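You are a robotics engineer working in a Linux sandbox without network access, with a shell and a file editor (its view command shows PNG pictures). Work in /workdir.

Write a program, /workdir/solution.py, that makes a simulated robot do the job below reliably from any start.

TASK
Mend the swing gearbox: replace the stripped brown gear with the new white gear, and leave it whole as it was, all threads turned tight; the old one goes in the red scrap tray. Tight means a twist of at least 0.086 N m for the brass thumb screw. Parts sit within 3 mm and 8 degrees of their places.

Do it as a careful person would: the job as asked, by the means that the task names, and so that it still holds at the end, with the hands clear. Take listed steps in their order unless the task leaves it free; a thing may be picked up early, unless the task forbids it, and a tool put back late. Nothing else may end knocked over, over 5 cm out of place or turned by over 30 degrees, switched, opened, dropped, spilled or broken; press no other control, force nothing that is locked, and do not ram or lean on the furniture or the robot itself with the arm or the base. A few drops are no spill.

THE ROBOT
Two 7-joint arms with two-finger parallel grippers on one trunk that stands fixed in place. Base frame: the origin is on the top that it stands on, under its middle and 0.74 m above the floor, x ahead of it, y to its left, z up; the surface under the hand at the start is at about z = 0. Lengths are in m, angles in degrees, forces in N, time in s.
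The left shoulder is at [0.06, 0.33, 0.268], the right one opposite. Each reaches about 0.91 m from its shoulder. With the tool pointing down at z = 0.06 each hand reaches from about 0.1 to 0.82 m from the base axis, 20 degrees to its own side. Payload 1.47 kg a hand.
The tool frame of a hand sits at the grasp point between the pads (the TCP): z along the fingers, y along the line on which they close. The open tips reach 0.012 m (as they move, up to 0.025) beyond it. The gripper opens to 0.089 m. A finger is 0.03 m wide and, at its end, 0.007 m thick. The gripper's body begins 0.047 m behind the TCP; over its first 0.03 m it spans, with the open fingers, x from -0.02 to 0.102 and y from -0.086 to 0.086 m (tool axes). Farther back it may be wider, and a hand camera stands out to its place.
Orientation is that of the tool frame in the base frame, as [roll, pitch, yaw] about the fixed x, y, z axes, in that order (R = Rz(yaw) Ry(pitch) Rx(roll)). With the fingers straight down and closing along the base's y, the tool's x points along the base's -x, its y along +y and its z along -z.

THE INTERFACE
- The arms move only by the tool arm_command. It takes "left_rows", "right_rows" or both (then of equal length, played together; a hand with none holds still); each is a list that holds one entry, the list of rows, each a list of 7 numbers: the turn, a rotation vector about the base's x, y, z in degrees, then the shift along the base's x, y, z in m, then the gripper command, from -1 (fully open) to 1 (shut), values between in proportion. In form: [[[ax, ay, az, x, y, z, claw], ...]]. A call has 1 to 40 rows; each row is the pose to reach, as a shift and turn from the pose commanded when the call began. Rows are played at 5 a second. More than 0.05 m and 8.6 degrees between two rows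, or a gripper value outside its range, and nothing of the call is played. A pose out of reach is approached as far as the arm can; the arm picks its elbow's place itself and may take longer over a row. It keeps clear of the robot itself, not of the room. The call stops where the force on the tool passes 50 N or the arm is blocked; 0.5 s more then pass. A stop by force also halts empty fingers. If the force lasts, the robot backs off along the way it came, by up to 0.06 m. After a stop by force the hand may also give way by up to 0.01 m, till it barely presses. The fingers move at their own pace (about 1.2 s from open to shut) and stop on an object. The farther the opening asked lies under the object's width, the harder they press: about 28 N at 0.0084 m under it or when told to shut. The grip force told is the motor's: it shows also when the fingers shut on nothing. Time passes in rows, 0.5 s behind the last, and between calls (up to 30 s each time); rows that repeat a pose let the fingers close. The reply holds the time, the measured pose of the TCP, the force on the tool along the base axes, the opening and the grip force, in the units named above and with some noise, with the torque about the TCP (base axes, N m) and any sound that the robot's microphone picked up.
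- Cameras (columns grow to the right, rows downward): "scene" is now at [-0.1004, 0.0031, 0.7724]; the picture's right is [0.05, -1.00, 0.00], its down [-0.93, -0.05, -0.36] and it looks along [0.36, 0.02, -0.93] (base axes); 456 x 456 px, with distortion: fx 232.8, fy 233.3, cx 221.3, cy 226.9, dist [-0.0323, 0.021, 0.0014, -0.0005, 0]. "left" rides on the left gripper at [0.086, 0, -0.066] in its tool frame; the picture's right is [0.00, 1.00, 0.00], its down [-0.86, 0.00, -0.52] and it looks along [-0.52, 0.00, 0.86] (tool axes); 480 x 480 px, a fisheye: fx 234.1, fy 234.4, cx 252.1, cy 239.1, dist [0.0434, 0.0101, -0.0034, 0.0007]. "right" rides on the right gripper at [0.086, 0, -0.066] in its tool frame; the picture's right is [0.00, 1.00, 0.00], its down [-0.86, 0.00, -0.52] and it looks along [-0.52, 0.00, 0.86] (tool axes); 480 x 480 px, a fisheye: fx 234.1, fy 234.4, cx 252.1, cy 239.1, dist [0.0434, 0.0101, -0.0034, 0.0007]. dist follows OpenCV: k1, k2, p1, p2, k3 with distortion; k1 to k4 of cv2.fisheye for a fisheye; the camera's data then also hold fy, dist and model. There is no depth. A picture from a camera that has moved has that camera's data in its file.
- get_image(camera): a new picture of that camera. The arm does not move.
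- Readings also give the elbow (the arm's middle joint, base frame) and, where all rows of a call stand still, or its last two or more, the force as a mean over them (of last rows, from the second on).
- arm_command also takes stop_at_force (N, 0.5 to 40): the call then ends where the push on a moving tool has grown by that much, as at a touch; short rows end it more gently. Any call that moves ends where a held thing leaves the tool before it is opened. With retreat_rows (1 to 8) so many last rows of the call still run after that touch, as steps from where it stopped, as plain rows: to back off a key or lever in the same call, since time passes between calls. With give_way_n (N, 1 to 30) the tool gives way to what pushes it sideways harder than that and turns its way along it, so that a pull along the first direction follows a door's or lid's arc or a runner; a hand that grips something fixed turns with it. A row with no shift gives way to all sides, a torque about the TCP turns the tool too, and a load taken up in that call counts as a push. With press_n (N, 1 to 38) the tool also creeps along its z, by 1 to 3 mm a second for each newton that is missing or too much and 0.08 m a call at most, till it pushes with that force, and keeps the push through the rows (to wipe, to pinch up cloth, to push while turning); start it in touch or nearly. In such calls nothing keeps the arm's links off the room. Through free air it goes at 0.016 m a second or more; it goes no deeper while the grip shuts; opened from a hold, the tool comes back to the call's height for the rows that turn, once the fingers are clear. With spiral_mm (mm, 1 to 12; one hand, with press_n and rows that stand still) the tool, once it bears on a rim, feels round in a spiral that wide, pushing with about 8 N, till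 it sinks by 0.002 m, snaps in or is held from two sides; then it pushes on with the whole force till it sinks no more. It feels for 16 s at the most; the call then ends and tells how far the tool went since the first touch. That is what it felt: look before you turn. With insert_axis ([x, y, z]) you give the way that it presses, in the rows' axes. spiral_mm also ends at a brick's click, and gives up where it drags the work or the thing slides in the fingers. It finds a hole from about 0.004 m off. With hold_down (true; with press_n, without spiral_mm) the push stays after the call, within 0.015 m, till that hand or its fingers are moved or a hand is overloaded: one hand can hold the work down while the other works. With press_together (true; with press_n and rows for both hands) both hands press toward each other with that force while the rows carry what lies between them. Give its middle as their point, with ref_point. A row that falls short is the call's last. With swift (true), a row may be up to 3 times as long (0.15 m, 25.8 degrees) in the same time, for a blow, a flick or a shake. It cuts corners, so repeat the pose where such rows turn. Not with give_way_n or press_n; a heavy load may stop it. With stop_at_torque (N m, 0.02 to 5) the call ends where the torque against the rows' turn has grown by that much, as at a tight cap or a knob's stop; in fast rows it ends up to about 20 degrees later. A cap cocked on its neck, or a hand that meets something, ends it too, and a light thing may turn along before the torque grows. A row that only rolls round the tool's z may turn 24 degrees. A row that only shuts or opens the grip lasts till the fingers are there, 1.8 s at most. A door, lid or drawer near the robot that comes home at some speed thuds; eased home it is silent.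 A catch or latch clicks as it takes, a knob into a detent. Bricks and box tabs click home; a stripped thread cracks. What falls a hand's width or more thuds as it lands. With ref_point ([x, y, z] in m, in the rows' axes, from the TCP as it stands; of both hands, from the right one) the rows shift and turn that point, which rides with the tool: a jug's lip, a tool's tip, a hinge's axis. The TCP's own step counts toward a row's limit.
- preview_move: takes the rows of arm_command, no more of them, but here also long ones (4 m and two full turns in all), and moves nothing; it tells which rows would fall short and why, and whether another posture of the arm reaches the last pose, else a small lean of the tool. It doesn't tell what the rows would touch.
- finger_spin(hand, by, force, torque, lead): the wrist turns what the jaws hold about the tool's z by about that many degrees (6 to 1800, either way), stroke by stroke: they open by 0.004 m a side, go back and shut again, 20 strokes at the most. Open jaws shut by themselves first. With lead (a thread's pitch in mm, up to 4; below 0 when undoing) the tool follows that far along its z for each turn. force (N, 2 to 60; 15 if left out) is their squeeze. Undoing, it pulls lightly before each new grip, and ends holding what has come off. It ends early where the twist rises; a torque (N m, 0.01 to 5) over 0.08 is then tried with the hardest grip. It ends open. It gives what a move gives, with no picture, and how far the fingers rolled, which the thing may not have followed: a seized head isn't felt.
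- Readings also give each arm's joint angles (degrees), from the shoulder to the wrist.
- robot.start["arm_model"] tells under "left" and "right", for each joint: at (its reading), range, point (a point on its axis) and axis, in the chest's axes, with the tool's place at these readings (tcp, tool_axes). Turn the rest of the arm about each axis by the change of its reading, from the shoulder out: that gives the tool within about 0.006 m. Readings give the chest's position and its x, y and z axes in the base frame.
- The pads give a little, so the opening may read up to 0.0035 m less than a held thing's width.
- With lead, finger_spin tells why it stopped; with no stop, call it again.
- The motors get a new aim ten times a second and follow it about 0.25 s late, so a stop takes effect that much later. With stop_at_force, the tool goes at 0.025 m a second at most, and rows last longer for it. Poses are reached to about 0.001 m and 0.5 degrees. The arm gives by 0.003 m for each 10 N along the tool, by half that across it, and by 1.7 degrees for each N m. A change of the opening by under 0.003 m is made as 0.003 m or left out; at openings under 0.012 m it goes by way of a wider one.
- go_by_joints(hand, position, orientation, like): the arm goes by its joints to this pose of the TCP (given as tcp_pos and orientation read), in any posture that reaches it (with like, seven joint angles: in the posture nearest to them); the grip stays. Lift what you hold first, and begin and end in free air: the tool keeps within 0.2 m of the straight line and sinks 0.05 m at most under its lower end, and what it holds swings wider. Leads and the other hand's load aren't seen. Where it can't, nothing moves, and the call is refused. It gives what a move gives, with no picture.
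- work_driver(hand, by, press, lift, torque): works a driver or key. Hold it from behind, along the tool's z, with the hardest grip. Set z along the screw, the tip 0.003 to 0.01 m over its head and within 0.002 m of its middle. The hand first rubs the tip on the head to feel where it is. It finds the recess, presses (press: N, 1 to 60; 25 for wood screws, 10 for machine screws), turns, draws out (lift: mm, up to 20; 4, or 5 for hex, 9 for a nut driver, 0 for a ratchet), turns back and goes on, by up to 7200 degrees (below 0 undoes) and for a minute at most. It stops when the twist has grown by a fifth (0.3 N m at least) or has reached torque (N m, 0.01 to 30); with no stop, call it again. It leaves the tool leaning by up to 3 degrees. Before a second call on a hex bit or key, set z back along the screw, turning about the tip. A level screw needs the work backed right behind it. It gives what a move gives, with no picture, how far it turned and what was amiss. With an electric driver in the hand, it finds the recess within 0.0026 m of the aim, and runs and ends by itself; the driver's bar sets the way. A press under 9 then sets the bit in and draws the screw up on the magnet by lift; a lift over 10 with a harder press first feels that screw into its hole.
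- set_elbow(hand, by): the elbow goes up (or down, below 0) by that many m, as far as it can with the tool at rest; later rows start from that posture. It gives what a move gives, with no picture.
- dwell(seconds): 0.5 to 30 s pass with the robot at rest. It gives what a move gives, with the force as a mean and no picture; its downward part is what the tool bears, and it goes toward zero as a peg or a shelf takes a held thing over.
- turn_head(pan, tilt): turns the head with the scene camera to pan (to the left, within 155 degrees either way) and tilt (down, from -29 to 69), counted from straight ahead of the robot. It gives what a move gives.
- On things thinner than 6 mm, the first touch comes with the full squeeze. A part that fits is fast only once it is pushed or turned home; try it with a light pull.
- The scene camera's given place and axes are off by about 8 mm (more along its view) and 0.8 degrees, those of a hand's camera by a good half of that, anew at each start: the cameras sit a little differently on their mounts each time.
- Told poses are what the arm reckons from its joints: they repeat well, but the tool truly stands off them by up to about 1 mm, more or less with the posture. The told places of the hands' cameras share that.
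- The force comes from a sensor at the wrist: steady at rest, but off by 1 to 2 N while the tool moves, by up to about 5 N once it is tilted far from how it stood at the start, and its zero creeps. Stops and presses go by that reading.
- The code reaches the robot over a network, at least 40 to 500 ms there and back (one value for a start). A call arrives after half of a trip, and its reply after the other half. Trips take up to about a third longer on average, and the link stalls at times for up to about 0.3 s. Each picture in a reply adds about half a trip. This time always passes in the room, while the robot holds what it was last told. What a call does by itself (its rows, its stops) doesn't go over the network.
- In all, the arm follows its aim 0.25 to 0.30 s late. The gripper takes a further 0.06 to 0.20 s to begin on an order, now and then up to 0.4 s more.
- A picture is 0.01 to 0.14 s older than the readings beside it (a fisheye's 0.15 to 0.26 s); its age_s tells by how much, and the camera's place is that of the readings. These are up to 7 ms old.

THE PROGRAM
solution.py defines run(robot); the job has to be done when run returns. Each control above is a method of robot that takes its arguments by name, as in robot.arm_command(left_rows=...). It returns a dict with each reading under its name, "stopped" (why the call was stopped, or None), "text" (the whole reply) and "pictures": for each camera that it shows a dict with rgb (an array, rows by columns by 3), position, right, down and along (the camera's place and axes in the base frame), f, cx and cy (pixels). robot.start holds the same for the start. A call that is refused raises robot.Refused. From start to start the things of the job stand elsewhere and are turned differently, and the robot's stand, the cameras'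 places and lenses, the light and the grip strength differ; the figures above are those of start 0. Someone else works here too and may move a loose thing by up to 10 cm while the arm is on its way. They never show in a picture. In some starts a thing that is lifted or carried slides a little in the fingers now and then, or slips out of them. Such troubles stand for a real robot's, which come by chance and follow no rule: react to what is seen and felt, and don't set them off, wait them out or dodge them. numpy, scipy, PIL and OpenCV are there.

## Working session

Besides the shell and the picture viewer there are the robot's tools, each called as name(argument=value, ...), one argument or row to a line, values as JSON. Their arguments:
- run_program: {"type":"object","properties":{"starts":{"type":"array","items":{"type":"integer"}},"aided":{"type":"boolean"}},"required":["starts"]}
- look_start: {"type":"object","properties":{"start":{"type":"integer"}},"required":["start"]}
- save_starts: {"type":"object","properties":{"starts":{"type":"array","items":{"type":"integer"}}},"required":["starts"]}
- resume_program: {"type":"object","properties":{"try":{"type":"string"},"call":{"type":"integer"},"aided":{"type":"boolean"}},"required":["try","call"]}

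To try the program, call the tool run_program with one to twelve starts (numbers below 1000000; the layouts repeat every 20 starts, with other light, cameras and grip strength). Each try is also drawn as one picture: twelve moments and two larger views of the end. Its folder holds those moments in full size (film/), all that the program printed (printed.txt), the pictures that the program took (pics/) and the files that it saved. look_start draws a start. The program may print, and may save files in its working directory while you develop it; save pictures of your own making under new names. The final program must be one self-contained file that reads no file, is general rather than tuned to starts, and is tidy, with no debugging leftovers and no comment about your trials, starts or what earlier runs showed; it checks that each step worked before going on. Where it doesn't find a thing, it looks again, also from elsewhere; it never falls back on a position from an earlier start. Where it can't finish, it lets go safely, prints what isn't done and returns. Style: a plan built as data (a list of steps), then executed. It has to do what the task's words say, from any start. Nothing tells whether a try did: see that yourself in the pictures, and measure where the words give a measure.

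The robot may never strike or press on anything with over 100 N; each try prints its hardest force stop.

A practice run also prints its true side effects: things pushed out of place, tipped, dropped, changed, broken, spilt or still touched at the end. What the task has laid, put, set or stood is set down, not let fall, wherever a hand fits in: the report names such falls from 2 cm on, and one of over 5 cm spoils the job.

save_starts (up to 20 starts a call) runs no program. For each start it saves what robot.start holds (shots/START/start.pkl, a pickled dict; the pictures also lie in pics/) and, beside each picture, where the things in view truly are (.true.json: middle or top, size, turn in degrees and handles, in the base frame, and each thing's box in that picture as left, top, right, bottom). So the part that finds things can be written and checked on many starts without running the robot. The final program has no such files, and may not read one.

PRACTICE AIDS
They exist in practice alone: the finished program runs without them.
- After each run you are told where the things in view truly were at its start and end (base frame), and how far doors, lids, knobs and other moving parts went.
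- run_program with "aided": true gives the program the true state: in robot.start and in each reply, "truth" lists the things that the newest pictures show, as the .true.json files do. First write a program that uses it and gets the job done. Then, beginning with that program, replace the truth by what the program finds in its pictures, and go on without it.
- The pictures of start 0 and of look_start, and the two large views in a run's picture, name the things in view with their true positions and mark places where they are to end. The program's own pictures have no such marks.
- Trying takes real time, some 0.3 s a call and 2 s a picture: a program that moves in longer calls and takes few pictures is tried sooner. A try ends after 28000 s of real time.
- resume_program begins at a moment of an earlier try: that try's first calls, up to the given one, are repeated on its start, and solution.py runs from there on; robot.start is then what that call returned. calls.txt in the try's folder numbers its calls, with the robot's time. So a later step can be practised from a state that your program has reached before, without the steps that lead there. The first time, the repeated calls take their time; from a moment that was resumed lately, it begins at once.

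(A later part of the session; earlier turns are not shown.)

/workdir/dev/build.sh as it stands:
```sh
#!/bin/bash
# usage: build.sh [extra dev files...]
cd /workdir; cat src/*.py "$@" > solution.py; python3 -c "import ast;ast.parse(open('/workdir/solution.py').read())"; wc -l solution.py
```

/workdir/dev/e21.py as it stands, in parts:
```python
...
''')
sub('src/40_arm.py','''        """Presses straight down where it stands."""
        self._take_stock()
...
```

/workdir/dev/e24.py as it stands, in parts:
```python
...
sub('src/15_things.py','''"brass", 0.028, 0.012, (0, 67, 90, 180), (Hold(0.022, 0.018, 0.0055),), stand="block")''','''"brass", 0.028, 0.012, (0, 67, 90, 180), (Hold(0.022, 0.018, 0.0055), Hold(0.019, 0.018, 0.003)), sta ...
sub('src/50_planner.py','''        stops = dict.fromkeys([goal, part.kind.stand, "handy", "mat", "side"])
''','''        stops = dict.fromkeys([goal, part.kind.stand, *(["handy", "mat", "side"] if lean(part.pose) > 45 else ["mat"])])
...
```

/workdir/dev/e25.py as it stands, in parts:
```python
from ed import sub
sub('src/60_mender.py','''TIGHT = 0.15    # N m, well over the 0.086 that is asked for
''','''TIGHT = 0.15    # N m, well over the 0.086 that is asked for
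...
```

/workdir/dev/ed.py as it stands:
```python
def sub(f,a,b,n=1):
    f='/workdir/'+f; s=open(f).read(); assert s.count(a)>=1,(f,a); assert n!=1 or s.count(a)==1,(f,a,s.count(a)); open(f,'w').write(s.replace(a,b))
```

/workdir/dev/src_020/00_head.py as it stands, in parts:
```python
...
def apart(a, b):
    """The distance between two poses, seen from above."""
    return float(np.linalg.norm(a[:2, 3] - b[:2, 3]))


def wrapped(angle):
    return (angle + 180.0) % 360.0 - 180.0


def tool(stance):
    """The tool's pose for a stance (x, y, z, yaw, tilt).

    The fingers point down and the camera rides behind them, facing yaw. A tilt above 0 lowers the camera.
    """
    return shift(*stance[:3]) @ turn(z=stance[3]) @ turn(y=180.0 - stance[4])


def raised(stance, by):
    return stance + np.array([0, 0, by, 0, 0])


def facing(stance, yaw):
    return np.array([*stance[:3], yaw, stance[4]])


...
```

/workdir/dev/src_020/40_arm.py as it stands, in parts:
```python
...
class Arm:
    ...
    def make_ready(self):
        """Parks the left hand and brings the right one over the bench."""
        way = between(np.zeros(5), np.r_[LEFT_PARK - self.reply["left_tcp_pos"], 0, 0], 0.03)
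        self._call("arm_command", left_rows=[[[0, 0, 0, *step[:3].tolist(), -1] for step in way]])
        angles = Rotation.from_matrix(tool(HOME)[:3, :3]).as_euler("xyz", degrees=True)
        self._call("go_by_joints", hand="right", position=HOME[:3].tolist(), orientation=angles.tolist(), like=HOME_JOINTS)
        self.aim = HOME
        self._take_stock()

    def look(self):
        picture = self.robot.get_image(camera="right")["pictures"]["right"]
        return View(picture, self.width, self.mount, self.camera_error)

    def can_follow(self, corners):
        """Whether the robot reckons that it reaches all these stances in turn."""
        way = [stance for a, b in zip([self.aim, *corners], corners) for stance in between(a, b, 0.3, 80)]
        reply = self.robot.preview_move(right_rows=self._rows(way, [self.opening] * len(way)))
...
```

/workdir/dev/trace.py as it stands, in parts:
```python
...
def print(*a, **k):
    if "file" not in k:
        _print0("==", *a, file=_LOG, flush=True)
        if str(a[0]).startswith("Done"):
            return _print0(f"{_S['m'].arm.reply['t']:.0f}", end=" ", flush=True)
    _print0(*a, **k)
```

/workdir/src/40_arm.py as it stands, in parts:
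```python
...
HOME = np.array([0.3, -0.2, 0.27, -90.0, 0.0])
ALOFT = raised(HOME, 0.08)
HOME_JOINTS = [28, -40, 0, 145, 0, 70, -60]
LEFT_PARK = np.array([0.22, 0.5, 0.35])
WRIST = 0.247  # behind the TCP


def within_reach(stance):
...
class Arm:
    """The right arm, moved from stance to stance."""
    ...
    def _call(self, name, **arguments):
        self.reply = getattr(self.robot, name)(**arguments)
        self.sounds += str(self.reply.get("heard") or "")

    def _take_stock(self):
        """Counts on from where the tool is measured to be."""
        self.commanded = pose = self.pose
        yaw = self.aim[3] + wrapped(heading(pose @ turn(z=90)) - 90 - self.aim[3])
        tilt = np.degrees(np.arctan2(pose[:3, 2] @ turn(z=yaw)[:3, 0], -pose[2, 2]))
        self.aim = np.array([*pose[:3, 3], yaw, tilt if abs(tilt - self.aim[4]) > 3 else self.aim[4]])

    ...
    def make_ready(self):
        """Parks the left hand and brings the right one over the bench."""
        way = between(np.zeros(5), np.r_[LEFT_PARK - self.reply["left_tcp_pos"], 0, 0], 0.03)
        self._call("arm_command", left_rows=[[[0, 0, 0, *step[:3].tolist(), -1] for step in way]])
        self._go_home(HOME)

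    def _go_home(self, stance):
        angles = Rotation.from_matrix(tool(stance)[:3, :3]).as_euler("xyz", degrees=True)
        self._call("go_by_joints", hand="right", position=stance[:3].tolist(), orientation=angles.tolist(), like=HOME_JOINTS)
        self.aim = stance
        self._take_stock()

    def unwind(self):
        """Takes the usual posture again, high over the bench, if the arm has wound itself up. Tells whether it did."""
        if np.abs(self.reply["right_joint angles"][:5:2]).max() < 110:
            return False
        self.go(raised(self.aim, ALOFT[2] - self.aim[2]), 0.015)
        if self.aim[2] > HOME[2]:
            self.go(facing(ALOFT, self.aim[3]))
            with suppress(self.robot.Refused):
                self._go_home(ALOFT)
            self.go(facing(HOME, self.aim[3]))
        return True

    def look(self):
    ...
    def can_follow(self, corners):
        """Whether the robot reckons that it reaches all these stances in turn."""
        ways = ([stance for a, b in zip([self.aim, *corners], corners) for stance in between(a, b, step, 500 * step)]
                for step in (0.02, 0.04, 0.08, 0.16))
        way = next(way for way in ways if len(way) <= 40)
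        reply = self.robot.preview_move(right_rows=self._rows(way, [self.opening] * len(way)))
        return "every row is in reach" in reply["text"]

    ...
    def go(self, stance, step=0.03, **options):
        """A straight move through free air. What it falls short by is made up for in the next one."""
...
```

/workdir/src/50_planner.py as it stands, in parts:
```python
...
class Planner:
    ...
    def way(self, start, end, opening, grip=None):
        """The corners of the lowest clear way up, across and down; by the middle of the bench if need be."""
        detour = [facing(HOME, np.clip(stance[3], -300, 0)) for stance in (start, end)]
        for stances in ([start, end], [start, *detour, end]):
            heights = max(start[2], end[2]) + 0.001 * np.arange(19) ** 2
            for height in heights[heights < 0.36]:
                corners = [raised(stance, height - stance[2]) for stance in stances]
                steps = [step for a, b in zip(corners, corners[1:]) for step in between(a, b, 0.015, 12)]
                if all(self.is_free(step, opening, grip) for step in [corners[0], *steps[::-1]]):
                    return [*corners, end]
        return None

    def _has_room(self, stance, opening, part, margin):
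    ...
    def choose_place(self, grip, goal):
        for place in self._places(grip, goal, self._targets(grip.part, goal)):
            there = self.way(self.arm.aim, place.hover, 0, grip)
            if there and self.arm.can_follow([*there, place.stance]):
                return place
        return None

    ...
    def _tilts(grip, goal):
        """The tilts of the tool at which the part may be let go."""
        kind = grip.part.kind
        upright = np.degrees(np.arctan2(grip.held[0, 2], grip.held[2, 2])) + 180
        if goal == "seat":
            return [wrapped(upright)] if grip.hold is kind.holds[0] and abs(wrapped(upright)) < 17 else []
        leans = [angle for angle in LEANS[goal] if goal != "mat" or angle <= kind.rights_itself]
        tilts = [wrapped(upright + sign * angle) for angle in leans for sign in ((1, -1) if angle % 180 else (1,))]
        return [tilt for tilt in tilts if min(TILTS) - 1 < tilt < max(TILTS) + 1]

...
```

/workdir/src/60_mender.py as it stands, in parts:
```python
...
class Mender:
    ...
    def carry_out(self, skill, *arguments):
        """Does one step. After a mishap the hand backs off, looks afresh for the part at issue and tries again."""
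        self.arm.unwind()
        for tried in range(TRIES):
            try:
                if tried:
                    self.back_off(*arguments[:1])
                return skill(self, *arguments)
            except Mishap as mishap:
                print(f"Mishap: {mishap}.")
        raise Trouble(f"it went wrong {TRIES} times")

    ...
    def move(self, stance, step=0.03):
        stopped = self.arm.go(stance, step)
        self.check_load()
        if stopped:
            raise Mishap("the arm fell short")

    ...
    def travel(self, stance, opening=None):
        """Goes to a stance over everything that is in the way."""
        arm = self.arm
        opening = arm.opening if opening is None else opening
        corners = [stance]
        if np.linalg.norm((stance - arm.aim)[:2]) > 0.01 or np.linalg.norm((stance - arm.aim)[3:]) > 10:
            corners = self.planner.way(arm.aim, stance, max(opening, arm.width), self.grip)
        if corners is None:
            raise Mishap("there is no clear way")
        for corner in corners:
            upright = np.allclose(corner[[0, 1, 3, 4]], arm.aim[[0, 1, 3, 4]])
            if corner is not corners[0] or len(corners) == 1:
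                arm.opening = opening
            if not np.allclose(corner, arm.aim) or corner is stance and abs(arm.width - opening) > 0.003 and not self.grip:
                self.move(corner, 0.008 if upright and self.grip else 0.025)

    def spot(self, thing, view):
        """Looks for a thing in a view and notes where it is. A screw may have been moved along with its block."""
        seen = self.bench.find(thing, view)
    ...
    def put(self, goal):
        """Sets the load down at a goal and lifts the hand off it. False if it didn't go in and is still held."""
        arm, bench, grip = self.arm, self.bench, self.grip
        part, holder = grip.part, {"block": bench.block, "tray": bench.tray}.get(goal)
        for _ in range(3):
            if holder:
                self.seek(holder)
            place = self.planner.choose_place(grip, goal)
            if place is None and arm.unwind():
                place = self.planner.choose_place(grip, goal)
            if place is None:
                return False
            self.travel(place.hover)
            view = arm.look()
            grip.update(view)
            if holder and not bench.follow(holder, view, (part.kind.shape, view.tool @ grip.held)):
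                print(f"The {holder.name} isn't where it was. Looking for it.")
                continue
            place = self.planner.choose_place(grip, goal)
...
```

```bash
cd /workdir/dev; python3 - <<'E'
from ed import sub
A='src/40_arm.py'
sub(A,'''        self._go_home(HOME)

    def _go_home(self, stance):
        angles = Rotation.from_matrix(tool(stance)[:3, :3]).as_euler("xyz", degrees=True)
        self._call("go_by_joints", hand="right", position=stance[:3].tolist(), orientation=angles.tolist(), like=HOME_JOINTS)
        self.aim = stance
        self._take_stock()

    def unwind(self):
        """Takes the usual posture again, high over the bench, if the arm has wound itself up. Tells whether it did."""
        if np.abs(self.reply["right_joint angles"][:5:2]).max() < 110:
            return False
        self.go(raised(self.aim, ALOFT[2] - self.aim[2]), 0.015)
        if self.aim[2] > HOME[2]:
            self.go(facing(ALOFT, self.aim[3]))
            with suppress(self.robot.Refused):
                self._go_home(ALOFT)
            self.go(facing(HOME, self.aim[3]))
        return True
''','''        angles = Rotation.from_matrix(tool(HOME)[:3, :3]).as_euler("xyz", degrees=True)
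        self._call("go_by_joints", hand="right", position=HOME[:3].tolist(), orientation=angles.tolist(), like=HOME_JOINTS)
        self.aim = HOME
        self._take_stock()

    def lift_elbow(self):
        """Brings the elbow back up if it has swung out, so that the joints keep clear of their ends."""
        sunk = ELBOW_HEIGHT - self.reply["right_elbow"][2]
        if sunk > 0.05 and abs(self.reply["right_joint angles"][4]) > 25:
            self._call("set_elbow", hand="right", by=sunk)
            self._take_stock()
''')
sub(A,'''ALOFT = raised(HOME, 0.08)
''','')
sub(A,'''LEFT_PARK =''','''ELBOW_HEIGHT = 0.56
LEFT_PARK =''')
M='src/60_mender.py'
sub(M,'''        self.arm.unwind()
        for tried''','''        for tried''')
sub(M,'''        self.arm.unwind()
        if part and''','''        self.arm.lift_elbow()
        if part and''')
sub(M,'''            if place is None and arm.unwind():
                place = self.planner.choose_place(grip, goal)
''','')
sub(M,'''                self.move(corner, 0.008 if upright and self.grip else 0.025)
''','''                self.move(corner, 0.008 if upright and self.grip else 0.025)
            if corner is not stance:
                arm.lift_elbow()
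''')
E
cd ..; sed -n '/\[365\] look/,/\[372\]/p' runs/020_start26/trace.txt | cut -c1-150
cat > dev/t_unwind.py <<'E'


def run(robot):
    arm = Arm(robot)
    arm.opening = 0.05
    def show(tag):
        r = arm.reply
        print(tag, r["t"], r["right_tcp_pos"], r["right_orientation"], r["right_joint angles"], r["right_elbow"], r["right_grip_width"], r["stopped"])
    call0 = Arm._call
    def call(self, name, **k):
        call0(self, name, **k); show(name)
        if name == "set_elbow": print([l for l in self.reply["text"].split("\n") if not l.startswith(("left_","right_","chest"))])
    Arm._call = call
    for st in ([.380,-.229,.13,-75,-8],[.375,-.251,.13,-90,0],[.38,-.213,.13,-90,0],[.38,-.213,.077,-90,0],[.38,-.213,.152,-90,0],[.38,-.213,.152,-180,0],[.38,-.213,.077,-180,0],[.38,-.213,.077,-270,0],[.387,-.23,.079,-65.8,-52],[.387,-.23,.16,-65.8,-52],[0.233, -0.057, 0.16, -89.905, 15.0]):
        print(arm.can_follow([np.array(st)]), end=" ")
        arm.go(np.array(st), 0.025); arm.lift_elbow()
E
dev/build.sh dev/t_unwind.py
```

```text
   [365] look
  find near screw loose merit 1.72 at [374.7, -201.4, 1.6] lean 67 heading -66.6 ERR [0.8, -1.2, 0.1] true yaw -4.0 tilt 68
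   [367] t593.1 arm_command n3  p[380.1, -228.7, 129.8] o[-180.0, -8.0, 104.8] F[-0.1, 0.5, -0.1] Tz0.0 w0.0277 
   [368] t594.3 arm_command n3  p[374.9, -250.8, 130.3] o[-179.9, -0.1, 90.2] F[-0.3, 0.4, -0.3] Tz0.01 w0.0496 
   [369] look
  find near screw loose merit 1.71 at [374.3, -201.4, 1.6] lean 67 heading -64.8 ERR [0.8, -1.0, 0.1] true yaw -4.0 tilt 68
   [371] t595.9 arm_command n2  p[379.8, -213.2, 129.9] o[-179.9, 0.0, 90.3] F[0.0, 0.4, -0.1] Tz0.0 w0.0496 
   [372] t597.1 arm_command n3  p[379.6, -212.9, 77.0] o[-179.8, -0.1, 90.3] F[0.0, 0.4, -0.1] Tz0.02 w0.0496 
1793 solution.py
```

resume_program(
  try="020_start26",
  call=365,
  aided=true,
)

```text
start 26: the program ran to its end; ended at 623 s after 27 calls; force stops 0; side effects: none; picture: runs/023_start26/film.png
truly, at the start (base frame, m): white gear middle [0.373, -0.099, 0.013], turned -129.0 degrees; cream gearbox cover middle [0.273, -0.083, 0.081], turned -90.0 degrees; brass thumb screw middle [0.233, -0.07, 0.081], turned -90.0 degrees; brass thumb screw middle [0.313, -0.07, 0.081], turned -90.0 degrees; black swing knob middle [0.273, -0.07, 0.105], turned -90.0 degrees; red scrap tray top [0.253, 0.185, 0.004], turned -90.0 degrees; leaflet middle [0.512, 0.051, 0.133], turned -91.0 degrees; screw block middle [0.318, -0.305, 0.009], turned -90.0 degrees; red scrap tray middle [0.253, 0.185, 0.012], turned -90.0 degrees; black dimmer knob middle [0.303, 0.345, 0.008], turned -90.0 degrees
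truly, at the end (base frame, m): white gear middle [0.273, -0.07, 0.069], turned 140.0 degrees; cream gearbox cover middle [0.273, -0.083, 0.081], turned -90.0 degrees; brass thumb screw middle [0.379, -0.212, 0.007], turned -4.0 degrees; brass thumb screw middle [0.313, -0.07, 0.084], turned 162.0 degrees; black swing knob middle [0.168, -0.02, 0.01], turned -91.0 degrees; stripped brown gear middle [0.253, 0.188, 0.017], turned -90.0 degrees; red scrap tray top [0.253, 0.185, 0.004], turned -90.0 degrees; red scrap tray middle [0.253, 0.185, 0.012], turned -90.0 degrees; leaflet middle [0.512, 0.051, 0.133], turned -91.0 degrees; screw block middle [0.318, -0.305, 0.009], turned -90.0 degrees; white socket module middle [0.223, 0.46, 0.015], turned -90.0 degrees; grey dimmer module middle [0.303, 0.47, 0.02], turned -90.0 degrees; cream fan regulator middle [0.223, 0.375, 0.02], turned -90.0 degrees; blue regulator knob middle [0.303, 0.405, 0.008], turned -55.0 degrees; fan switchboard middle [0.283, 0.65, 0.023], turned -90.0 degrees; black dimmer knob middle [0.303, 0.345, 0.008], turned -90.0 degrees
: 594.5', 'head pan, tilt: [-3.1, 68.8]']
True arm_command 595.7 [0.3752, -0.251, 0.1306] [-179.9, 0.0, 89.7] [47.2, -23.5, -33.8, 153.7, -17.4, 47.6, -62.1] [0.0289, -0.406, 0.5541] 0.0496 None
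True arm_command 596.8 [0.38, -0.2124, 0.1305] [180.0, 0.1, 89.7] [51.0, -19.0, -31.1, 150.9, -13.5, 46.4, -59.0] [0.048, -0.388, 0.56] 0.0496 None
True arm_command 598.1 [0.3803, -0.2141, 0.0769] [-179.9, 0.0, 90.2] [52.5, -9.8, -33.9, 154.3, -9.6, 34.3, -63.2] [0.0791, -0.353, 0.5639] 0.0496 None
True arm_command 599.6 [0.3802, -0.213, 0.1521] [179.9, -0.1, 90.1] [49.6, -21.9, -29.2, 149.3, -13.5, 50.7, -59.3] [0.036, -0.397, 0.5571] 0.0496 None
True arm_command 602.6 [0.3798, -0.2129, 0.1517] [180.0, 0.0, -0.1] [35.4, -19.8, -15.2, 149.5, -6.7, 49.8, 25.6] [0.026, -0.3708, 0.561] 0.0496 None
True arm_command 603.9 [0.3803, -0.2126, 0.0773] [180.0, 0.0, 0.1] [35.8, -8.5, -16.2, 154.3, -4.3, 34.0, 23.2] [0.0739, -0.338, 0.5653] 0.0496 None
True arm_command 607.0 [0.3801, -0.2127, 0.0772] [179.6, 0.0, -90.1] [25.5, -8.1, -5.6, 154.1, -1.1, 34.3, 111.0] [0.072, -0.3299, 0.5651] 0.0496 None
True arm_command 611.9 [0.385, -0.2252, 0.0786] [179.9, -36.1, 50.9] [91.8, -28.7, -98.5, 148.4, -159.7, -9.6, 97.1] [0.116, -0.4761, 0.5209] 0.0496 None
arm_command 614.5 [0.3872, -0.2303, 0.0788] [179.9, -52.0, 114.4] [137.2, -52.1, -139.7, 106.5, -166.2, -60.7, 48.9] [0.271, -0.4789, 0.417] 0.0496 None
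set_elbow 615.8 [0.3869, -0.2301, 0.0793] [179.8, -52.0, 114.4] [162.2, -43.4, -174.1, 109.4, -141.6, -68.7, 25.4] [0.289, -0.3979, 0.445] 0.0496 None
['t: 615.8', 'right hand out of reach, approached as far as the arm can: row 1', 'head pan, tilt: [-3.1, 68.8]']
True arm_command 617.3 [0.3871, -0.2299, 0.16] [-179.7, -51.9, 113.9] [150.7, -34.4, -158.2, 109.4, -148.5, -72.6, 39.1] [0.2489, -0.4139, 0.482] 0.0496 None
set_elbow 618.4 [0.387, -0.23, 0.16] [-179.5, -52.0, 113.8] [158.8, -33.1, -168.7, 110.0, -144.0, -75.1, 34.5] [0.253, -0.3942, 0.4858] 0.0496 None
['t: 618.4', 'right hand out of reach, approached as far as the arm can: row 1', 'head pan, tilt: [-3.1, 68.8]']
True arm_command 621.9 [0.2336, -0.0568, 0.1601] [179.9, 15.1, 90.3] [118.7, 40.3, -78.1, 113.3, -150.7, -71.0, 117.0] [0.01, -0.132, 0.485] 0.0496 None
set_elbow 623.2 [0.2333, -0.057, 0.1598] [180.0, 14.9, 90.5] [98.6, 21.8, -43.7, 111.6, -173.0, -64.9, 141.3] [0.074, -0.1822, 0.5259] 0.0496 None
['t: 623.2', 'right hand out of reach, approached as far as the arm can: row 1', 'head pan, tilt: [-3.1, 68.8]']
```

```bash
cd /workdir/dev; python3 - <<'E'
from ed import sub
A='src/40_arm.py'
sub(A,'''        if sunk > 0.05 and abs(self.reply["right_joint angles"][4]) > 25:
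''','''        if sunk > 0.05 and abs(self.reply["right_joint angles"][4]) > 25 and abs(self.aim[4]) < SLIGHT_TILT:
''')
sub(A,'''WRIST = 0.247  # behind the TCP
''','''WRIST = 0.247  # behind the TCP
SLIGHT_TILT = 17
''')
P='src/50_planner.py'
sub(P,'''        """The corners of the lowest clear way up, across and down; by the middle of the bench if need be."""
        detour = [facing(HOME, np.clip(stance[3], -300, 0)) for stance in (start, end)]
        for stances in ([start, end], [start, *detour, end]):
''','''        """The corners of the lowest clear way up, across and down; by the middle of the bench if need be.

        A hand that is tilted far stands upright for a wide swing, which would else wind the wrist up.
        """
        upright = [stance * (1, 1, 1, 1, 0) for stance in (start, end)]
        detour = [facing(HOME, np.clip(stance[3], -300, 0)) for stance in (start, end)]
        routes = [[start, end], [start, *detour, end]]
        if max(abs(start[4]), abs(end[4])) > SLIGHT_TILT and (abs(end[3] - start[3]) > 20 or apart(tool(start), tool(end)) > 0.05):
            routes.insert(0, [start, *upright, end])
        for stances in routes:
''')
sub(P,'''abs(wrapped(upright)) < 17 else''','''abs(wrapped(upright)) < SLIGHT_TILT else''')
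E
cd ..; cat > dev/t_unwind.py <<'E'


def run(robot):
    arm = Arm(robot)
    arm.opening = 0.05
    def show(tag):
        r = arm.reply
        print(tag[:5], [round(x) for x in r["right_orientation"][1:]], [round(x) for x in r["right_joint angles"]], r["right_elbow"][2], r["stopped"] or "")
    call0 = Arm._call
    def call(self, name, **k):
        call0(self, name, **k); show(name)
    Arm._call = call
    for st in ([.380,-.229,.13,-75,-8],[.38,-.213,.152,-90,0],[.38,-.213,.077,-270,0],[.387,-.23,.079,-65.8,0],[.387,-.23,.079,-65.8,-52],[.387,-.23,.16,-65.8,-52],[.387,-.23,.16,-65.8,0],[0.233, -0.057, 0.16, -89.905, 0],[0.233, -0.057, 0.16, -89.905, 15.0],
               [.335,-.2,.16,-190,0],[.335,-.2,.16,-190,-42],[.335,-.2,.07,-190,-42],[.335,-.2,.16,-190,-42],[.335,-.2,.16,-190,0],[.335,-.2,.16,-140,0],[.335,-.2,.16,-140,-52],[.335,-.2,.07,-140,-52],[.335,-.2,.16,-140,-52],[.335,-.2,.16,-140,0],[.335,-.2,.16,-90,0]):
        print(arm.can_follow([np.array(st)]), end=" ")
        arm.go(np.array(st), 0.025); arm.lift_elbow()
E
dev/build.sh dev/t_unwind.py
```

```text
1801 solution.py
```

resume_program(
  try="020_start26",
  call=365,
  aided=true,
)

```text
start 26: the program ran to its end; ended at 641 s after 44 calls; force stops 0; side effects: none; picture: runs/024_start26/film.png
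truly, at the start (base frame, m): white gear middle [0.373, -0.099, 0.013], turned -129.0 degrees; cream gearbox cover middle [0.273, -0.083, 0.081], turned -90.0 degrees; brass thumb screw middle [0.233, -0.07, 0.081], turned -90.0 degrees; brass thumb screw middle [0.313, -0.07, 0.081], turned -90.0 degrees; black swing knob middle [0.273, -0.07, 0.105], turned -90.0 degrees; red scrap tray top [0.253, 0.185, 0.004], turned -90.0 degrees; leaflet middle [0.512, 0.051, 0.133], turned -91.0 degrees; screw block middle [0.318, -0.305, 0.009], turned -90.0 degrees; red scrap tray middle [0.253, 0.185, 0.012], turned -90.0 degrees; black dimmer knob middle [0.303, 0.345, 0.008], turned -90.0 degrees
truly, at the end (base frame, m): cream gearbox cover middle [0.273, -0.083, 0.081], turned -90.0 degrees; brass thumb screw middle [0.379, -0.212, 0.007], turned -4.0 degrees; brass thumb screw middle [0.313, -0.07, 0.084], turned 162.0 degrees; black swing knob middle [0.168, -0.02, 0.01], turned -91.0 degrees; stripped brown gear middle [0.253, 0.188, 0.017], turned -90.0 degrees; red scrap tray top [0.253, 0.185, 0.004], turned -90.0 degrees; screw block middle [0.318, -0.305, 0.009], turned -90.0 degrees; leaflet middle [0.512, 0.051, 0.133], turned -91.0 degrees; white socket module middle [0.223, 0.46, 0.015], turned -90.0 degrees; grey dimmer module middle [0.303, 0.47, 0.02], turned -90.0 degrees; cream fan regulator middle [0.223, 0.375, 0.02], turned -90.0 degrees; blue regulator knob middle [0.303, 0.405, 0.008], turned -55.0 degrees; fan switchboard middle [0.283, 0.65, 0.023], turned -90.0 degrees; black dimmer knob middle [0.303, 0.345, 0.008], turned -90.0 degrees; red scrap tray middle [0.253, 0.185, 0.012], turned -90.0 degrees
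True arm_c [-8, 105] [94, -72, -73, 147, -61, 78, -43] 0.3718 
set_e [-8, 105] [51, -22, -38, 152, -7, 46, -85] 0.556 
True arm_c [0, 90] [47, -21, -27, 149, -12, 50, -60] 0.558 
True arm_c [0, -60] [24, -10, -4, 154, -1, 36, 81] 0.566 
arm_c [0, -90] [21, -8, -1, 154, 0, 34, 110] 0.5658 
True arm_c [0, 56] [36, -9, -19, 154, -5, 34, -34] 0.5649 
arm_c [0, 114] [41, -9, -25, 154, -7, 34, -92] 0.5648 
True arm_c [-52, 114] [33, 19, -43, 134, 53, 81, -160] 0.5319 
True arm_c [-52, 114] [35, 4, -45, 134, 43, 83, -147] 0.5581 
True arm_c [0, 114] [33, -21, -16, 149, -7, 51, -92] 0.5599 
True arm_c [0, 90] [46, -24, 11, 152, 6, 52, -37] 0.556 
True arm_c [15, 90] [44, -13, 18, 141, -4, 65, -27] 0.565 
True arm_c [0, -10] [16, -28, 9, 155, 5, 53, 31] 0.5509 
True arm_c [-42, -10] [49, -48, -10, 176, -67, 42, 99] 0.5029 
True arm_c [-42, -10] [43, -19, -8, 173, -101, 31, 139] 0.562 
True arm_c [-42, -10] [47, -48, -9, 176, -66, 41, 98] 0.5031 
True arm_c [0, -10] [65, -35, -39, 154, -25, 58, 56] 0.531 
True arm_c [0, 40] [75, -41, -48, 153, -33, 62, 13] 0.512 
False arm_c [-42, 40] [55, -94, -77, 181, -90, 54, 20] 0.2608 
False arm_c [-41, 40] [55, -92, -77, 181, -90, 52, 20] 0.2731 
False arm_c [-41, 40] [55, -92, -77, 181, -90, 52, 20] 0.272 
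True arm_c [0, 40] [96, -63, -61, 150, -53, 80, 30] 0.4229 
set_e [0, 40] [49, -30, -23, 155, -14, 54, -3] 0.5448 
True arm_c [0, 90] [58, -33, -32, 155, -20, 56, -48] 0.5393
```

```bash
cd /workdir; cat runs/024_start26/printed.txt
```

```text
True arm_c [-8, 105] [94, -72, -73, 147, -61, 78, -43] 0.3718 
set_e [-8, 105] [51, -22, -38, 152, -7, 46, -85] 0.556 
True arm_c [0, 90] [47, -21, -27, 149, -12, 50, -60] 0.558 
True arm_c [0, -60] [24, -10, -4, 154, -1, 36, 81] 0.566 
arm_c [0, -90] [21, -8, -1, 154, 0, 34, 110] 0.5658 
True arm_c [0, 56] [36, -9, -19, 154, -5, 34, -34] 0.5649 
arm_c [0, 114] [41, -9, -25, 154, -7, 34, -92] 0.5648 
True arm_c [-52, 114] [33, 19, -43, 134, 53, 81, -160] 0.5319 
True arm_c [-52, 114] [35, 4, -45, 134, 43, 83, -147] 0.5581 
True arm_c [0, 114] [33, -21, -16, 149, -7, 51, -92] 0.5599 
True arm_c [0, 90] [46, -24, 11, 152, 6, 52, -37] 0.556 
True arm_c [15, 90] [44, -13, 18, 141, -4, 65, -27] 0.565 
True arm_c [0, -10] [16, -28, 9, 155, 5, 53, 31] 0.5509 
True arm_c [-42, -10] [49, -48, -10, 176, -67, 42, 99] 0.5029 
True arm_c [-42, -10] [43, -19, -8, 173, -101, 31, 139] 0.562 
True arm_c [-42, -10] [47, -48, -9, 176, -66, 41, 98] 0.5031 
True arm_c [0, -10] [65, -35, -39, 154, -25, 58, 56] 0.531 
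True arm_c [0, 40] [75, -41, -48, 153, -33, 62, 13] 0.512 
False arm_c [-42, 40] [55, -94, -77, 181, -90, 54, 20] 0.2608 
False arm_c [-41, 40] [55, -92, -77, 181, -90, 52, 20] 0.2731 
False arm_c [-41, 40] [55, -92, -77, 181, -90, 52, 20] 0.272 
True arm_c [0, 40] [96, -63, -61, 150, -53, 80, 30] 0.4229 
set_e [0, 40] [49, -30, -23, 155, -14, 54, -3] 0.5448 
True arm_c [0, 90] [58, -33, -32, 155, -20, 56, -48] 0.5393 
```

```bash
cd /workdir; dev/build.sh
```

```text
1785 solution.py
```

run_program(
  starts=[40,41,42,43,44,45],
  aided=false,
)

```text
start 40: the program ran to its end; ended at 841 s after 460 calls; force stops 0; side effects: none; picture: runs/025_start40/film.png
truly, at the start (base frame, m): white gear middle [0.213, -0.068, 0.013], turned -113.0 degrees; cream gearbox cover middle [0.323, -0.133, 0.081], turned -90.0 degrees; brass thumb screw middle [0.283, -0.12, 0.081], turned -90.0 degrees; brass thumb screw middle [0.363, -0.12, 0.081], turned -90.0 degrees; black swing knob middle [0.323, -0.12, 0.105], turned -90.0 degrees; red scrap tray top [0.303, 0.135, 0.004], turned -90.0 degrees; screw block middle [0.368, -0.355, 0.009], turned -90.0 degrees; leaflet middle [0.593, -0.018, 0.133], turned -95.0 degrees; red scrap tray middle [0.303, 0.135, 0.012], turned -90.0 degrees; black dimmer knob middle [0.353, 0.295, 0.008], turned -90.0 degrees; cream fan regulator middle [0.273, 0.325, 0.02], turned -90.0 degrees; blue regulator knob middle [0.353, 0.355, 0.008], turned -55.0 degrees
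truly, at the end (base frame, m): white gear middle [0.323, -0.12, 0.069], turned -113.0 degrees; cream gearbox cover middle [0.323, -0.133, 0.081], turned -89.0 degrees; brass thumb screw middle [0.283, -0.12, 0.081], turned 42.0 degrees; brass thumb screw middle [0.363, -0.12, 0.081], turned 33.0 degrees; black swing knob middle [0.323, -0.12, 0.105], turned -91.0 degrees; stripped brown gear middle [0.304, 0.134, 0.017], turned -90.0 degrees; red scrap tray top [0.303, 0.135, 0.004], turned -90.0 degrees; red scrap tray middle [0.303, 0.135, 0.012], turned -90.0 degrees; black dimmer knob middle [0.353, 0.295, 0.008], turned -90.0 degrees; white socket module middle [0.273, 0.41, 0.015], turned -90.0 degrees; cream fan regulator middle [0.273, 0.325, 0.02], turned -90.0 degrees; leaflet middle [0.593, -0.018, 0.133], turned -95.0 degrees; fan switchboard middle [0.333, 0.6, 0.023], turned -90.0 degrees; grey dimmer module middle [0.353, 0.42, 0.02], turned -90.0 degrees; blue regulator knob middle [0.353, 0.355, 0.008], turned -55.0 degrees
Done: find the gearbox, the screw block, the tray and the white gear.
Done: pull the knob off.
Done: take the near screw out.
Done: take the far screw out.
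Done: lift the cover off.
Done: put the brown gear in the scrap tray.
Done: fit the white gear.
Done: put the cover on.
Done: put the far screw in.
Done: start the far screw's thread.
Done: put the near screw in.
Done: start the near screw's thread.
Done: tighten the near screw.
Done: tighten the far screw.
Done: put the knob on.
Done: press the knob home.
Done: check the work.

start 41: the program ran to its end; ended at 833 s after 476 calls; force stops 0; side effects: none; picture: runs/025_start41/film.png
truly, at the start (base frame, m): white gear middle [0.42, -0.003, 0.013], turned -106.0 degrees; cream gearbox cover middle [0.323, -0.033, 0.081], turned -90.0 degrees; brass thumb screw middle [0.283, -0.02, 0.081], turned -90.0 degrees; brass thumb screw middle [0.363, -0.02, 0.081], turned -90.0 degrees; black swing knob middle [0.323, -0.02, 0.105], turned -90.0 degrees; red scrap tray top [0.208, 0.029, 0.004], turned -142.0 degrees; screw block middle [0.368, -0.255, 0.009], turned -90.0 degrees; leaflet middle [0.624, 0.012, 0.133], turned -87.0 degrees; red scrap tray middle [0.208, 0.029, 0.012], turned -142.0 degrees; black dimmer knob middle [0.353, 0.395, 0.008], turned -90.0 degrees; cream fan regulator middle [0.273, 0.425, 0.02], turned -90.0 degrees; blue regulator knob middle [0.353, 0.455, 0.008], turned -55.0 degrees
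truly, at the end (base frame, m): white gear middle [0.323, -0.02, 0.069], turned 164.0 degrees; cream gearbox cover middle [0.323, -0.033, 0.081], turned -90.0 degrees; brass thumb screw middle [0.283, -0.02, 0.081], turned 30.0 degrees; brass thumb screw middle [0.363, -0.02, 0.081], turned 16.0 degrees; black swing knob middle [0.323, -0.02, 0.105], turned -90.0 degrees; stripped brown gear middle [0.209, 0.029, 0.017], turned -90.0 degrees; red scrap tray top [0.208, 0.029, 0.004], turned -142.0 degrees; red scrap tray middle [0.208, 0.029, 0.012], turned -142.0 degrees; white socket module middle [0.273, 0.51, 0.015], turned -90.0 degrees; cream fan regulator middle [0.273, 0.425, 0.02], turned -90.0 degrees; grey dimmer module middle [0.353, 0.52, 0.02], turned -90.0 degrees; blue regulator knob middle [0.353, 0.455, 0.008], turned -55.0 degrees; black dimmer knob middle [0.353, 0.395, 0.008], turned -90.0 degrees; screw block middle [0.368, -0.256, 0.009], turned -90.0 degrees; fan switchboard middle [0.333, 0.7, 0.023], turned -90.0 degrees; leaflet middle [0.624, 0.012, 0.133], turned -87.0 degrees
Done: find the gearbox, the screw block, the tray and the white gear.
Done: pull the knob off.
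Done: take the near screw out.
Done: take the far screw out.
Done: lift the cover off.
The scrap tray isn't where it was. Looking for it.
Done: put the brown gear in the scrap tray.
Done: fit the white gear.
Done: put the cover on.
Done: put the far screw in.
Done: start the far screw's thread.
Done: put the near screw in.
Done: start the near screw's thread.
Done: tighten the near screw.
Done: tighten the far screw.
Done: put the knob on.
Done: press the knob home.
Done: check the work.

start 42: the program ran to its end; ended at 923 s after 469 calls; force stops 0; side effects: none; picture: runs/025_start42/film.png
truly, at the start (base frame, m): white gear middle [0.186, -0.126, 0.013], turned -101.0 degrees; cream gearbox cover middle [0.323, -0.133, 0.081], turned -90.0 degrees; brass thumb screw middle [0.283, -0.12, 0.081], turned -90.0 degrees; brass thumb screw middle [0.363, -0.12, 0.081], turned -90.0 degrees; black swing knob middle [0.323, -0.12, 0.105], turned -90.0 degrees; red scrap tray top [0.303, 0.135, 0.004], turned -90.0 degrees; leaflet middle [0.573, -0.05, 0.133], turned -81.0 degrees; screw block middle [0.368, -0.355, 0.009], turned -90.0 degrees; red scrap tray middle [0.303, 0.135, 0.012], turned -90.0 degrees; black dimmer knob middle [0.353, 0.295, 0.008], turned -90.0 degrees; blue regulator knob middle [0.353, 0.355, 0.008], turned -55.0 degrees; cream fan regulator middle [0.273, 0.325, 0.02], turned -90.0 degrees
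truly, at the end (base frame, m): white gear middle [0.323, -0.12, 0.069], turned -97.0 degrees; cream gearbox cover middle [0.323, -0.133, 0.081], turned -90.0 degrees; brass thumb screw middle [0.283, -0.12, 0.081], turned 37.0 degrees; brass thumb screw middle [0.363, -0.12, 0.081], turned 33.0 degrees; black swing knob middle [0.323, -0.12, 0.105], turned -90.0 degrees; stripped brown gear middle [0.303, 0.135, 0.017], turned -90.0 degrees; red scrap tray top [0.303, 0.135, 0.004], turned -90.0 degrees; red scrap tray middle [0.303, 0.135, 0.012], turned -90.0 degrees; black dimmer knob middle [0.353, 0.295, 0.008], turned -90.0 degrees; leaflet middle [0.573, -0.05, 0.133], turned -81.0 degrees; white socket module middle [0.273, 0.41, 0.015], turned -90.0 degrees; cream fan regulator middle [0.273, 0.325, 0.02], turned -90.0 degrees; fan switchboard middle [0.333, 0.6, 0.023], turned -90.0 degrees; grey dimmer module middle [0.353, 0.42, 0.02], turned -90.0 degrees; blue regulator knob middle [0.353, 0.355, 0.008], turned -55.0 degrees
Done: find the gearbox, the screw block, the tray and the white gear.
Done: pull the knob off.
Done: take the near screw out.
Done: take the far screw out.
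Done: lift the cover off.
Done: put the brown gear in the scrap tray.
Done: fit the white gear.
Done: put the cover on.
Done: put the far screw in.
Done: start the far screw's thread.
Done: put the near screw in.
Done: start the near screw's thread.
Done: tighten the near screw.
Done: tighten the far screw.
Done: put the knob on.
Done: press the knob home.
Done: check the work.

start 43: the program ran to its end; ended at 933 s after 512 calls; force stops 0; side effects: none; picture: runs/025_start43/film.png
truly, at the start (base frame, m): white gear middle [0.431, -0.069, 0.013], turned -171.0 degrees; cream gearbox cover middle [0.323, -0.133, 0.081], turned -90.0 degrees; brass thumb screw middle [0.283, -0.12, 0.081], turned -90.0 degrees; brass thumb screw middle [0.363, -0.12, 0.081], turned -90.0 degrees; black swing knob middle [0.323, -0.12, 0.105], turned -90.0 degrees; red scrap tray top [0.303, 0.135, 0.004], turned -90.0 degrees; screw block middle [0.368, -0.355, 0.009], turned -90.0 degrees; leaflet middle [0.602, -0.111, 0.133], turned -98.0 degrees; red scrap tray middle [0.303, 0.135, 0.012], turned -90.0 degrees
truly, at the end (base frame, m): white gear middle [0.323, -0.12, 0.069], turned -94.0 degrees; cream gearbox cover middle [0.324, -0.133, 0.081], turned -90.0 degrees; brass thumb screw middle [0.283, -0.12, 0.081], turned 37.0 degrees; brass thumb screw middle [0.363, -0.12, 0.081], turned 33.0 degrees; black swing knob middle [0.323, -0.12, 0.105], turned -88.0 degrees; stripped brown gear middle [0.304, 0.134, 0.017], turned -90.0 degrees; red scrap tray top [0.303, 0.135, 0.004], turned -90.0 degrees; red scrap tray middle [0.303, 0.135, 0.012], turned -90.0 degrees; black dimmer knob middle [0.353, 0.295, 0.008], turned -90.0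 degrees; white socket module middle [0.273, 0.41, 0.015], turned -90.0 degrees; cream fan regulator middle [0.273, 0.325, 0.02], turned -90.0 degrees; fan switchboard middle [0.333, 0.6, 0.023], turned -90.0 degrees; grey dimmer module middle [0.353, 0.42, 0.02], turned -90.0 degrees; blue regulator knob middle [0.353, 0.355, 0.008], turned -55.0 degrees; leaflet middle [0.602, -0.111, 0.133], turned -98.0 degrees
Done: find the gearbox, the screw block, the tray and the white gear.
Done: pull the knob off.
Done: take the near screw out.
Done: take the far screw out.
Done: lift the cover off.
Done: put the brown gear in the scrap tray.
Done: fit the white gear.
Mishap: the fingers didn't close on the cover.
Done: put the cover on.
Done: put the far screw in.
Done: start the far screw's thread.
Done: put the near screw in.
Done: start the near screw's thread.
Done: tighten the near screw.
Done: tighten the far screw.
Done: put the knob on.
Done: press the knob home.
Done: check the work.

start 44: the program ran to its end; ended at 964 s after 466 calls; force stops 0; side effects: none; picture: runs/025_start44/film.png
truly, at the start (base frame, m): white gear middle [0.251, -0.268, 0.013], turned -141.0 degrees; cream gearbox cover middle [0.323, -0.183, 0.081], turned -90.0 degrees; brass thumb screw middle [0.283, -0.17, 0.081], turned -90.0 degrees; brass thumb screw middle [0.363, -0.17, 0.081], turned -90.0 degrees; black swing knob middle [0.323, -0.17, 0.105], turned -90.0 degrees; red scrap tray top [0.303, 0.085, 0.004], turned -90.0 degrees; screw block middle [0.368, -0.405, 0.009], turned -90.0 degrees; red scrap tray middle [0.303, 0.085, 0.012], turned -90.0 degrees; leaflet middle [0.564, -0.167, 0.133], turned -83.0 degrees; black dimmer knob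 middle [0.353, 0.245, 0.008], turned -90.0 degrees; cream fan regulator middle [0.273, 0.275, 0.02], turned -90.0 degrees
truly, at the end (base frame, m): white gear middle [0.323, -0.169, 0.069], turned -138.0 degrees; cream gearbox cover middle [0.323, -0.183, 0.081], turned -90.0 degrees; brass thumb screw middle [0.283, -0.17, 0.081], turned 35.0 degrees; brass thumb screw middle [0.363, -0.17, 0.081], turned 42.0 degrees; black swing knob middle [0.323, -0.17, 0.105], turned -90.0 degrees; stripped brown gear middle [0.304, 0.084, 0.017], turned -90.0 degrees; red scrap tray top [0.303, 0.085, 0.004], turned -90.0 degrees; red scrap tray middle [0.303, 0.085, 0.012], turned -90.0 degrees; black dimmer knob middle [0.353, 0.245, 0.008], turned -90.0 degrees; cream fan regulator middle [0.273, 0.275, 0.02], turned -90.0 degrees; fan switchboard middle [0.333, 0.55, 0.023], turned -90.0 degrees; white socket module middle [0.273, 0.36, 0.015], turned -90.0 degrees; leaflet middle [0.564, -0.167, 0.133], turned -83.0 degrees; blue regulator knob middle [0.353, 0.305, 0.008], turned -55.0 degrees; grey dimmer module middle [0.353, 0.37, 0.02], turned -90.0 degrees
Done: find the gearbox, the screw block, the tray and the white gear.
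Done: pull the knob off.
Done: take the near screw out.
Done: take the far screw out.
Done: lift the cover off.
Done: put the brown gear in the scrap tray.
Done: fit the white gear.
Done: put the cover on.
Done: put the far screw in.
Done: start the far screw's thread.
Done: put the near screw in.
Done: start the near screw's thread.
Done: tighten the near screw.
Done: tighten the far screw.
Done: put the knob on.
Done: press the knob home.
Done: check the work.

start 45: the program ran to its end; ended at 1017 s after 485 calls; force stops 0; side effects: none; picture: runs/025_start45/film.png
truly, at the start (base frame, m): white gear middle [0.145, -0.019, 0.013], turned 167.0 degrees; cream gearbox cover middle [0.323, -0.033, 0.081], turned -90.0 degrees; brass thumb screw middle [0.283, -0.02, 0.081], turned -90.0 degrees; brass thumb screw middle [0.363, -0.02, 0.081], turned -90.0 degrees; black swing knob middle [0.323, -0.02, 0.105], turned -90.0 degrees; red scrap tray top [0.303, 0.235, 0.004], turned -90.0 degrees; red scrap tray middle [0.303, 0.235, 0.012], turned -90.0 degrees; screw block middle [0.368, -0.255, 0.009], turned -90.0 degrees; leaflet middle [0.588, 0.051, 0.133], turned -88.0 degrees; black dimmer knob middle [0.353, 0.395, 0.008], turned -90.0 degrees; cream fan regulator middle [0.273, 0.425, 0.02], turned -90.0 degrees; blue regulator knob middle [0.353, 0.455, 0.008], turned -55.0 degrees; grey dimmer module middle [0.353, 0.52, 0.02], turned -90.0 degrees; white socket module middle [0.273, 0.51, 0.015], turned -90.0 degrees
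truly, at the end (base frame, m): white gear middle [0.323, -0.02, 0.069], turned 167.0 degrees; cream gearbox cover middle [0.322, -0.033, 0.081], turned -90.0 degrees; brass thumb screw middle [0.283, -0.02, 0.081], turned 28.0 degrees; brass thumb screw middle [0.363, -0.02, 0.081], turned 0.0 degrees; black swing knob middle [0.323, -0.02, 0.105], turned -91.0 degrees; stripped brown gear middle [0.303, 0.234, 0.017], turned -90.0 degrees; red scrap tray top [0.303, 0.235, 0.004], turned -90.0 degrees; red scrap tray middle [0.303, 0.235, 0.012], turned -90.0 degrees; white socket module middle [0.273, 0.51, 0.015], turned -90.0 degrees; black dimmer knob middle [0.353, 0.395, 0.008], turned -90.0 degrees; cream fan regulator middle [0.273, 0.425, 0.02], turned -90.0 degrees; grey dimmer module middle [0.353, 0.52, 0.02], turned -90.0 degrees; leaflet middle [0.588, 0.051, 0.133], turned -88.0 degrees; blue regulator knob middle [0.353, 0.455, 0.008], turned -55.0 degrees; fan switchboard middle [0.333, 0.7, 0.023], turned -90.0 degrees
Done: find the gearbox, the screw block, the tray and the white gear.
Done: pull the knob off.
Done: take the near screw out.
Done: take the far screw out.
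Done: lift the cover off.
Done: put the brown gear in the scrap tray.
Done: fit the white gear.
Done: put the cover on.
Done: put the far screw in.
Done: start the far screw's thread.
Done: put the near screw in.
Done: start the near screw's thread.
Done: tighten the near screw.
Done: tighten the far screw.
Done: put the knob on.
Done: press the knob home.
Done: check the work.
```

```bash
cd /workdir; grep -h -B4 "finger_spin" runs/020_start21/trace.txt | cut -c1-420; grep -l "crack" runs/*/trace.txt runs/*/printed.txt 2>/dev/null | head; ls runs/025_start43/pics | head -80 | tr '\n' ' '
```

```text
   [403] t710.7 arm_command n10  p[282.3, -20.2, 109.3] o[179.9, 0.0, -160.5] F[-0.4, 0.0, 0.3] Tz-0.01 w0.018 
   [404] t712.7 arm_command n15 {'stop_at_torque': 0.08} p[282.7, -19.9, 109.2] o[179.9, -0.1, 141.7] F[-0.1, 0.7, 1.1] Tz-0.06 w0.018 stopped in row 8 (right hand): the torque grew by the amount asked; the commanded pose is now the measured one
   [405] t714.3 arm_command n2  p[282.7, -19.9, 109.2] o[179.8, -0.1, 141.7] F[0.0, 0.5, 0.0] Tz-0.01 w0.0276 
   [406] t716.1 arm_command n6  p[283.0, -18.8, 109.4] o[179.8, 0.0, 179.9] F[0.2, 0.3, 0.1] Tz-0.01 w0.0276 
   [407] t729.5 finger_spin n0 {'hand': 'right', 'by': 90, 'force': 60, 'torque': 0.15, 'lead': 0.8} p[283.1, -19.8, 108.9] o[-180.0, 0.0, 169.5] F[0.0, 0.6, -0.1] Tz0.0 w0.0276 fingers rolled: 1.0; strokes: 2; stopped: the twist at the wrist rose to the torque asked for
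--
   [436] t814.1 arm_command n10  p[363.1, -20.0, 108.8] o[-180.0, 0.0, -160.2] F[0.4, -0.3, 0.4] Tz0.01 w0.0176 
   [437] t816.5 arm_command n15 {'stop_at_torque': 0.08} p[363.1, -20.0, 108.6] o[179.9, 0.1, 128.1] F[-0.7, 0.0, 0.9] Tz-0.08 w0.0176 stopped in row 8 (right hand): the torque grew by the amount asked; the commanded pose is now the measured one
   [438] t817.9 arm_command n2  p[363.1, -20.0, 108.6] o[179.9, 0.0, 128.6] F[-0.9, 0.2, 0.5] Tz0.0 w0.0276 
   [439] t819.9 arm_command n7  p[363.1, -20.0, 108.4] o[179.9, 0.1, -179.9] F[-0.1, 0.3, -0.1] Tz0.0 w0.0276 
   [440] t833.2 finger_spin n0 {'hand': 'right', 'by': 90, 'force': 60, 'torque': 0.15, 'lead': 0.8} p[362.7, -19.7, 108.0] o[179.9, 0.1, 165.3] F[-0.5, 0.5, 0.4] Tz0.0 w0.0264 fingers rolled: 2.0; strokes: 2; stopped: the twist at the wrist rose to the torque asked for
000_left.json 000_left.png 000_right.json 000_right.png 000_scene.json 000_scene.png 005_right.json 005_right.png 007_right.json 007_right.png 010_right.json 010_right.png 014_right.json 014_right.png 016_right.json 016_right.png 018_right.json 018_right.png 021_right.json 021_right.png 023_right.json 023_right.png 026_right.json 026_right.png 031_right.json 031_right.png 038_right.json 038_right.png 046_right.json 046_right.png 054_right.json 054_right.png 059_right.json 059_right.png 063_right.json 063_right.png 068_right.json 068_right.png 112_right.json 112_right.png 117_right.json 117_right.png 124_right.json 124_right.png 128_right.json 128_right.png 139_right.json 139_right.png 144_right.json 144_right.png 181_right.json 181_right.png 186_right.json 186_right.png 193_right.json 193_right.png 197_right.json 197_right.png 205_right.json 205_right.png 210_right.json 210_right.png 216_right.json 216_right.png 222_right.json 222_right.png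 229_right.json 229_right.png 233_right.json 233_right.png 243_right.json 243_right.png 248_right.json 248_right.png 252_right.json 252_right.png 260_right.json 260_right.png 265_right.json 265_right.png 
```

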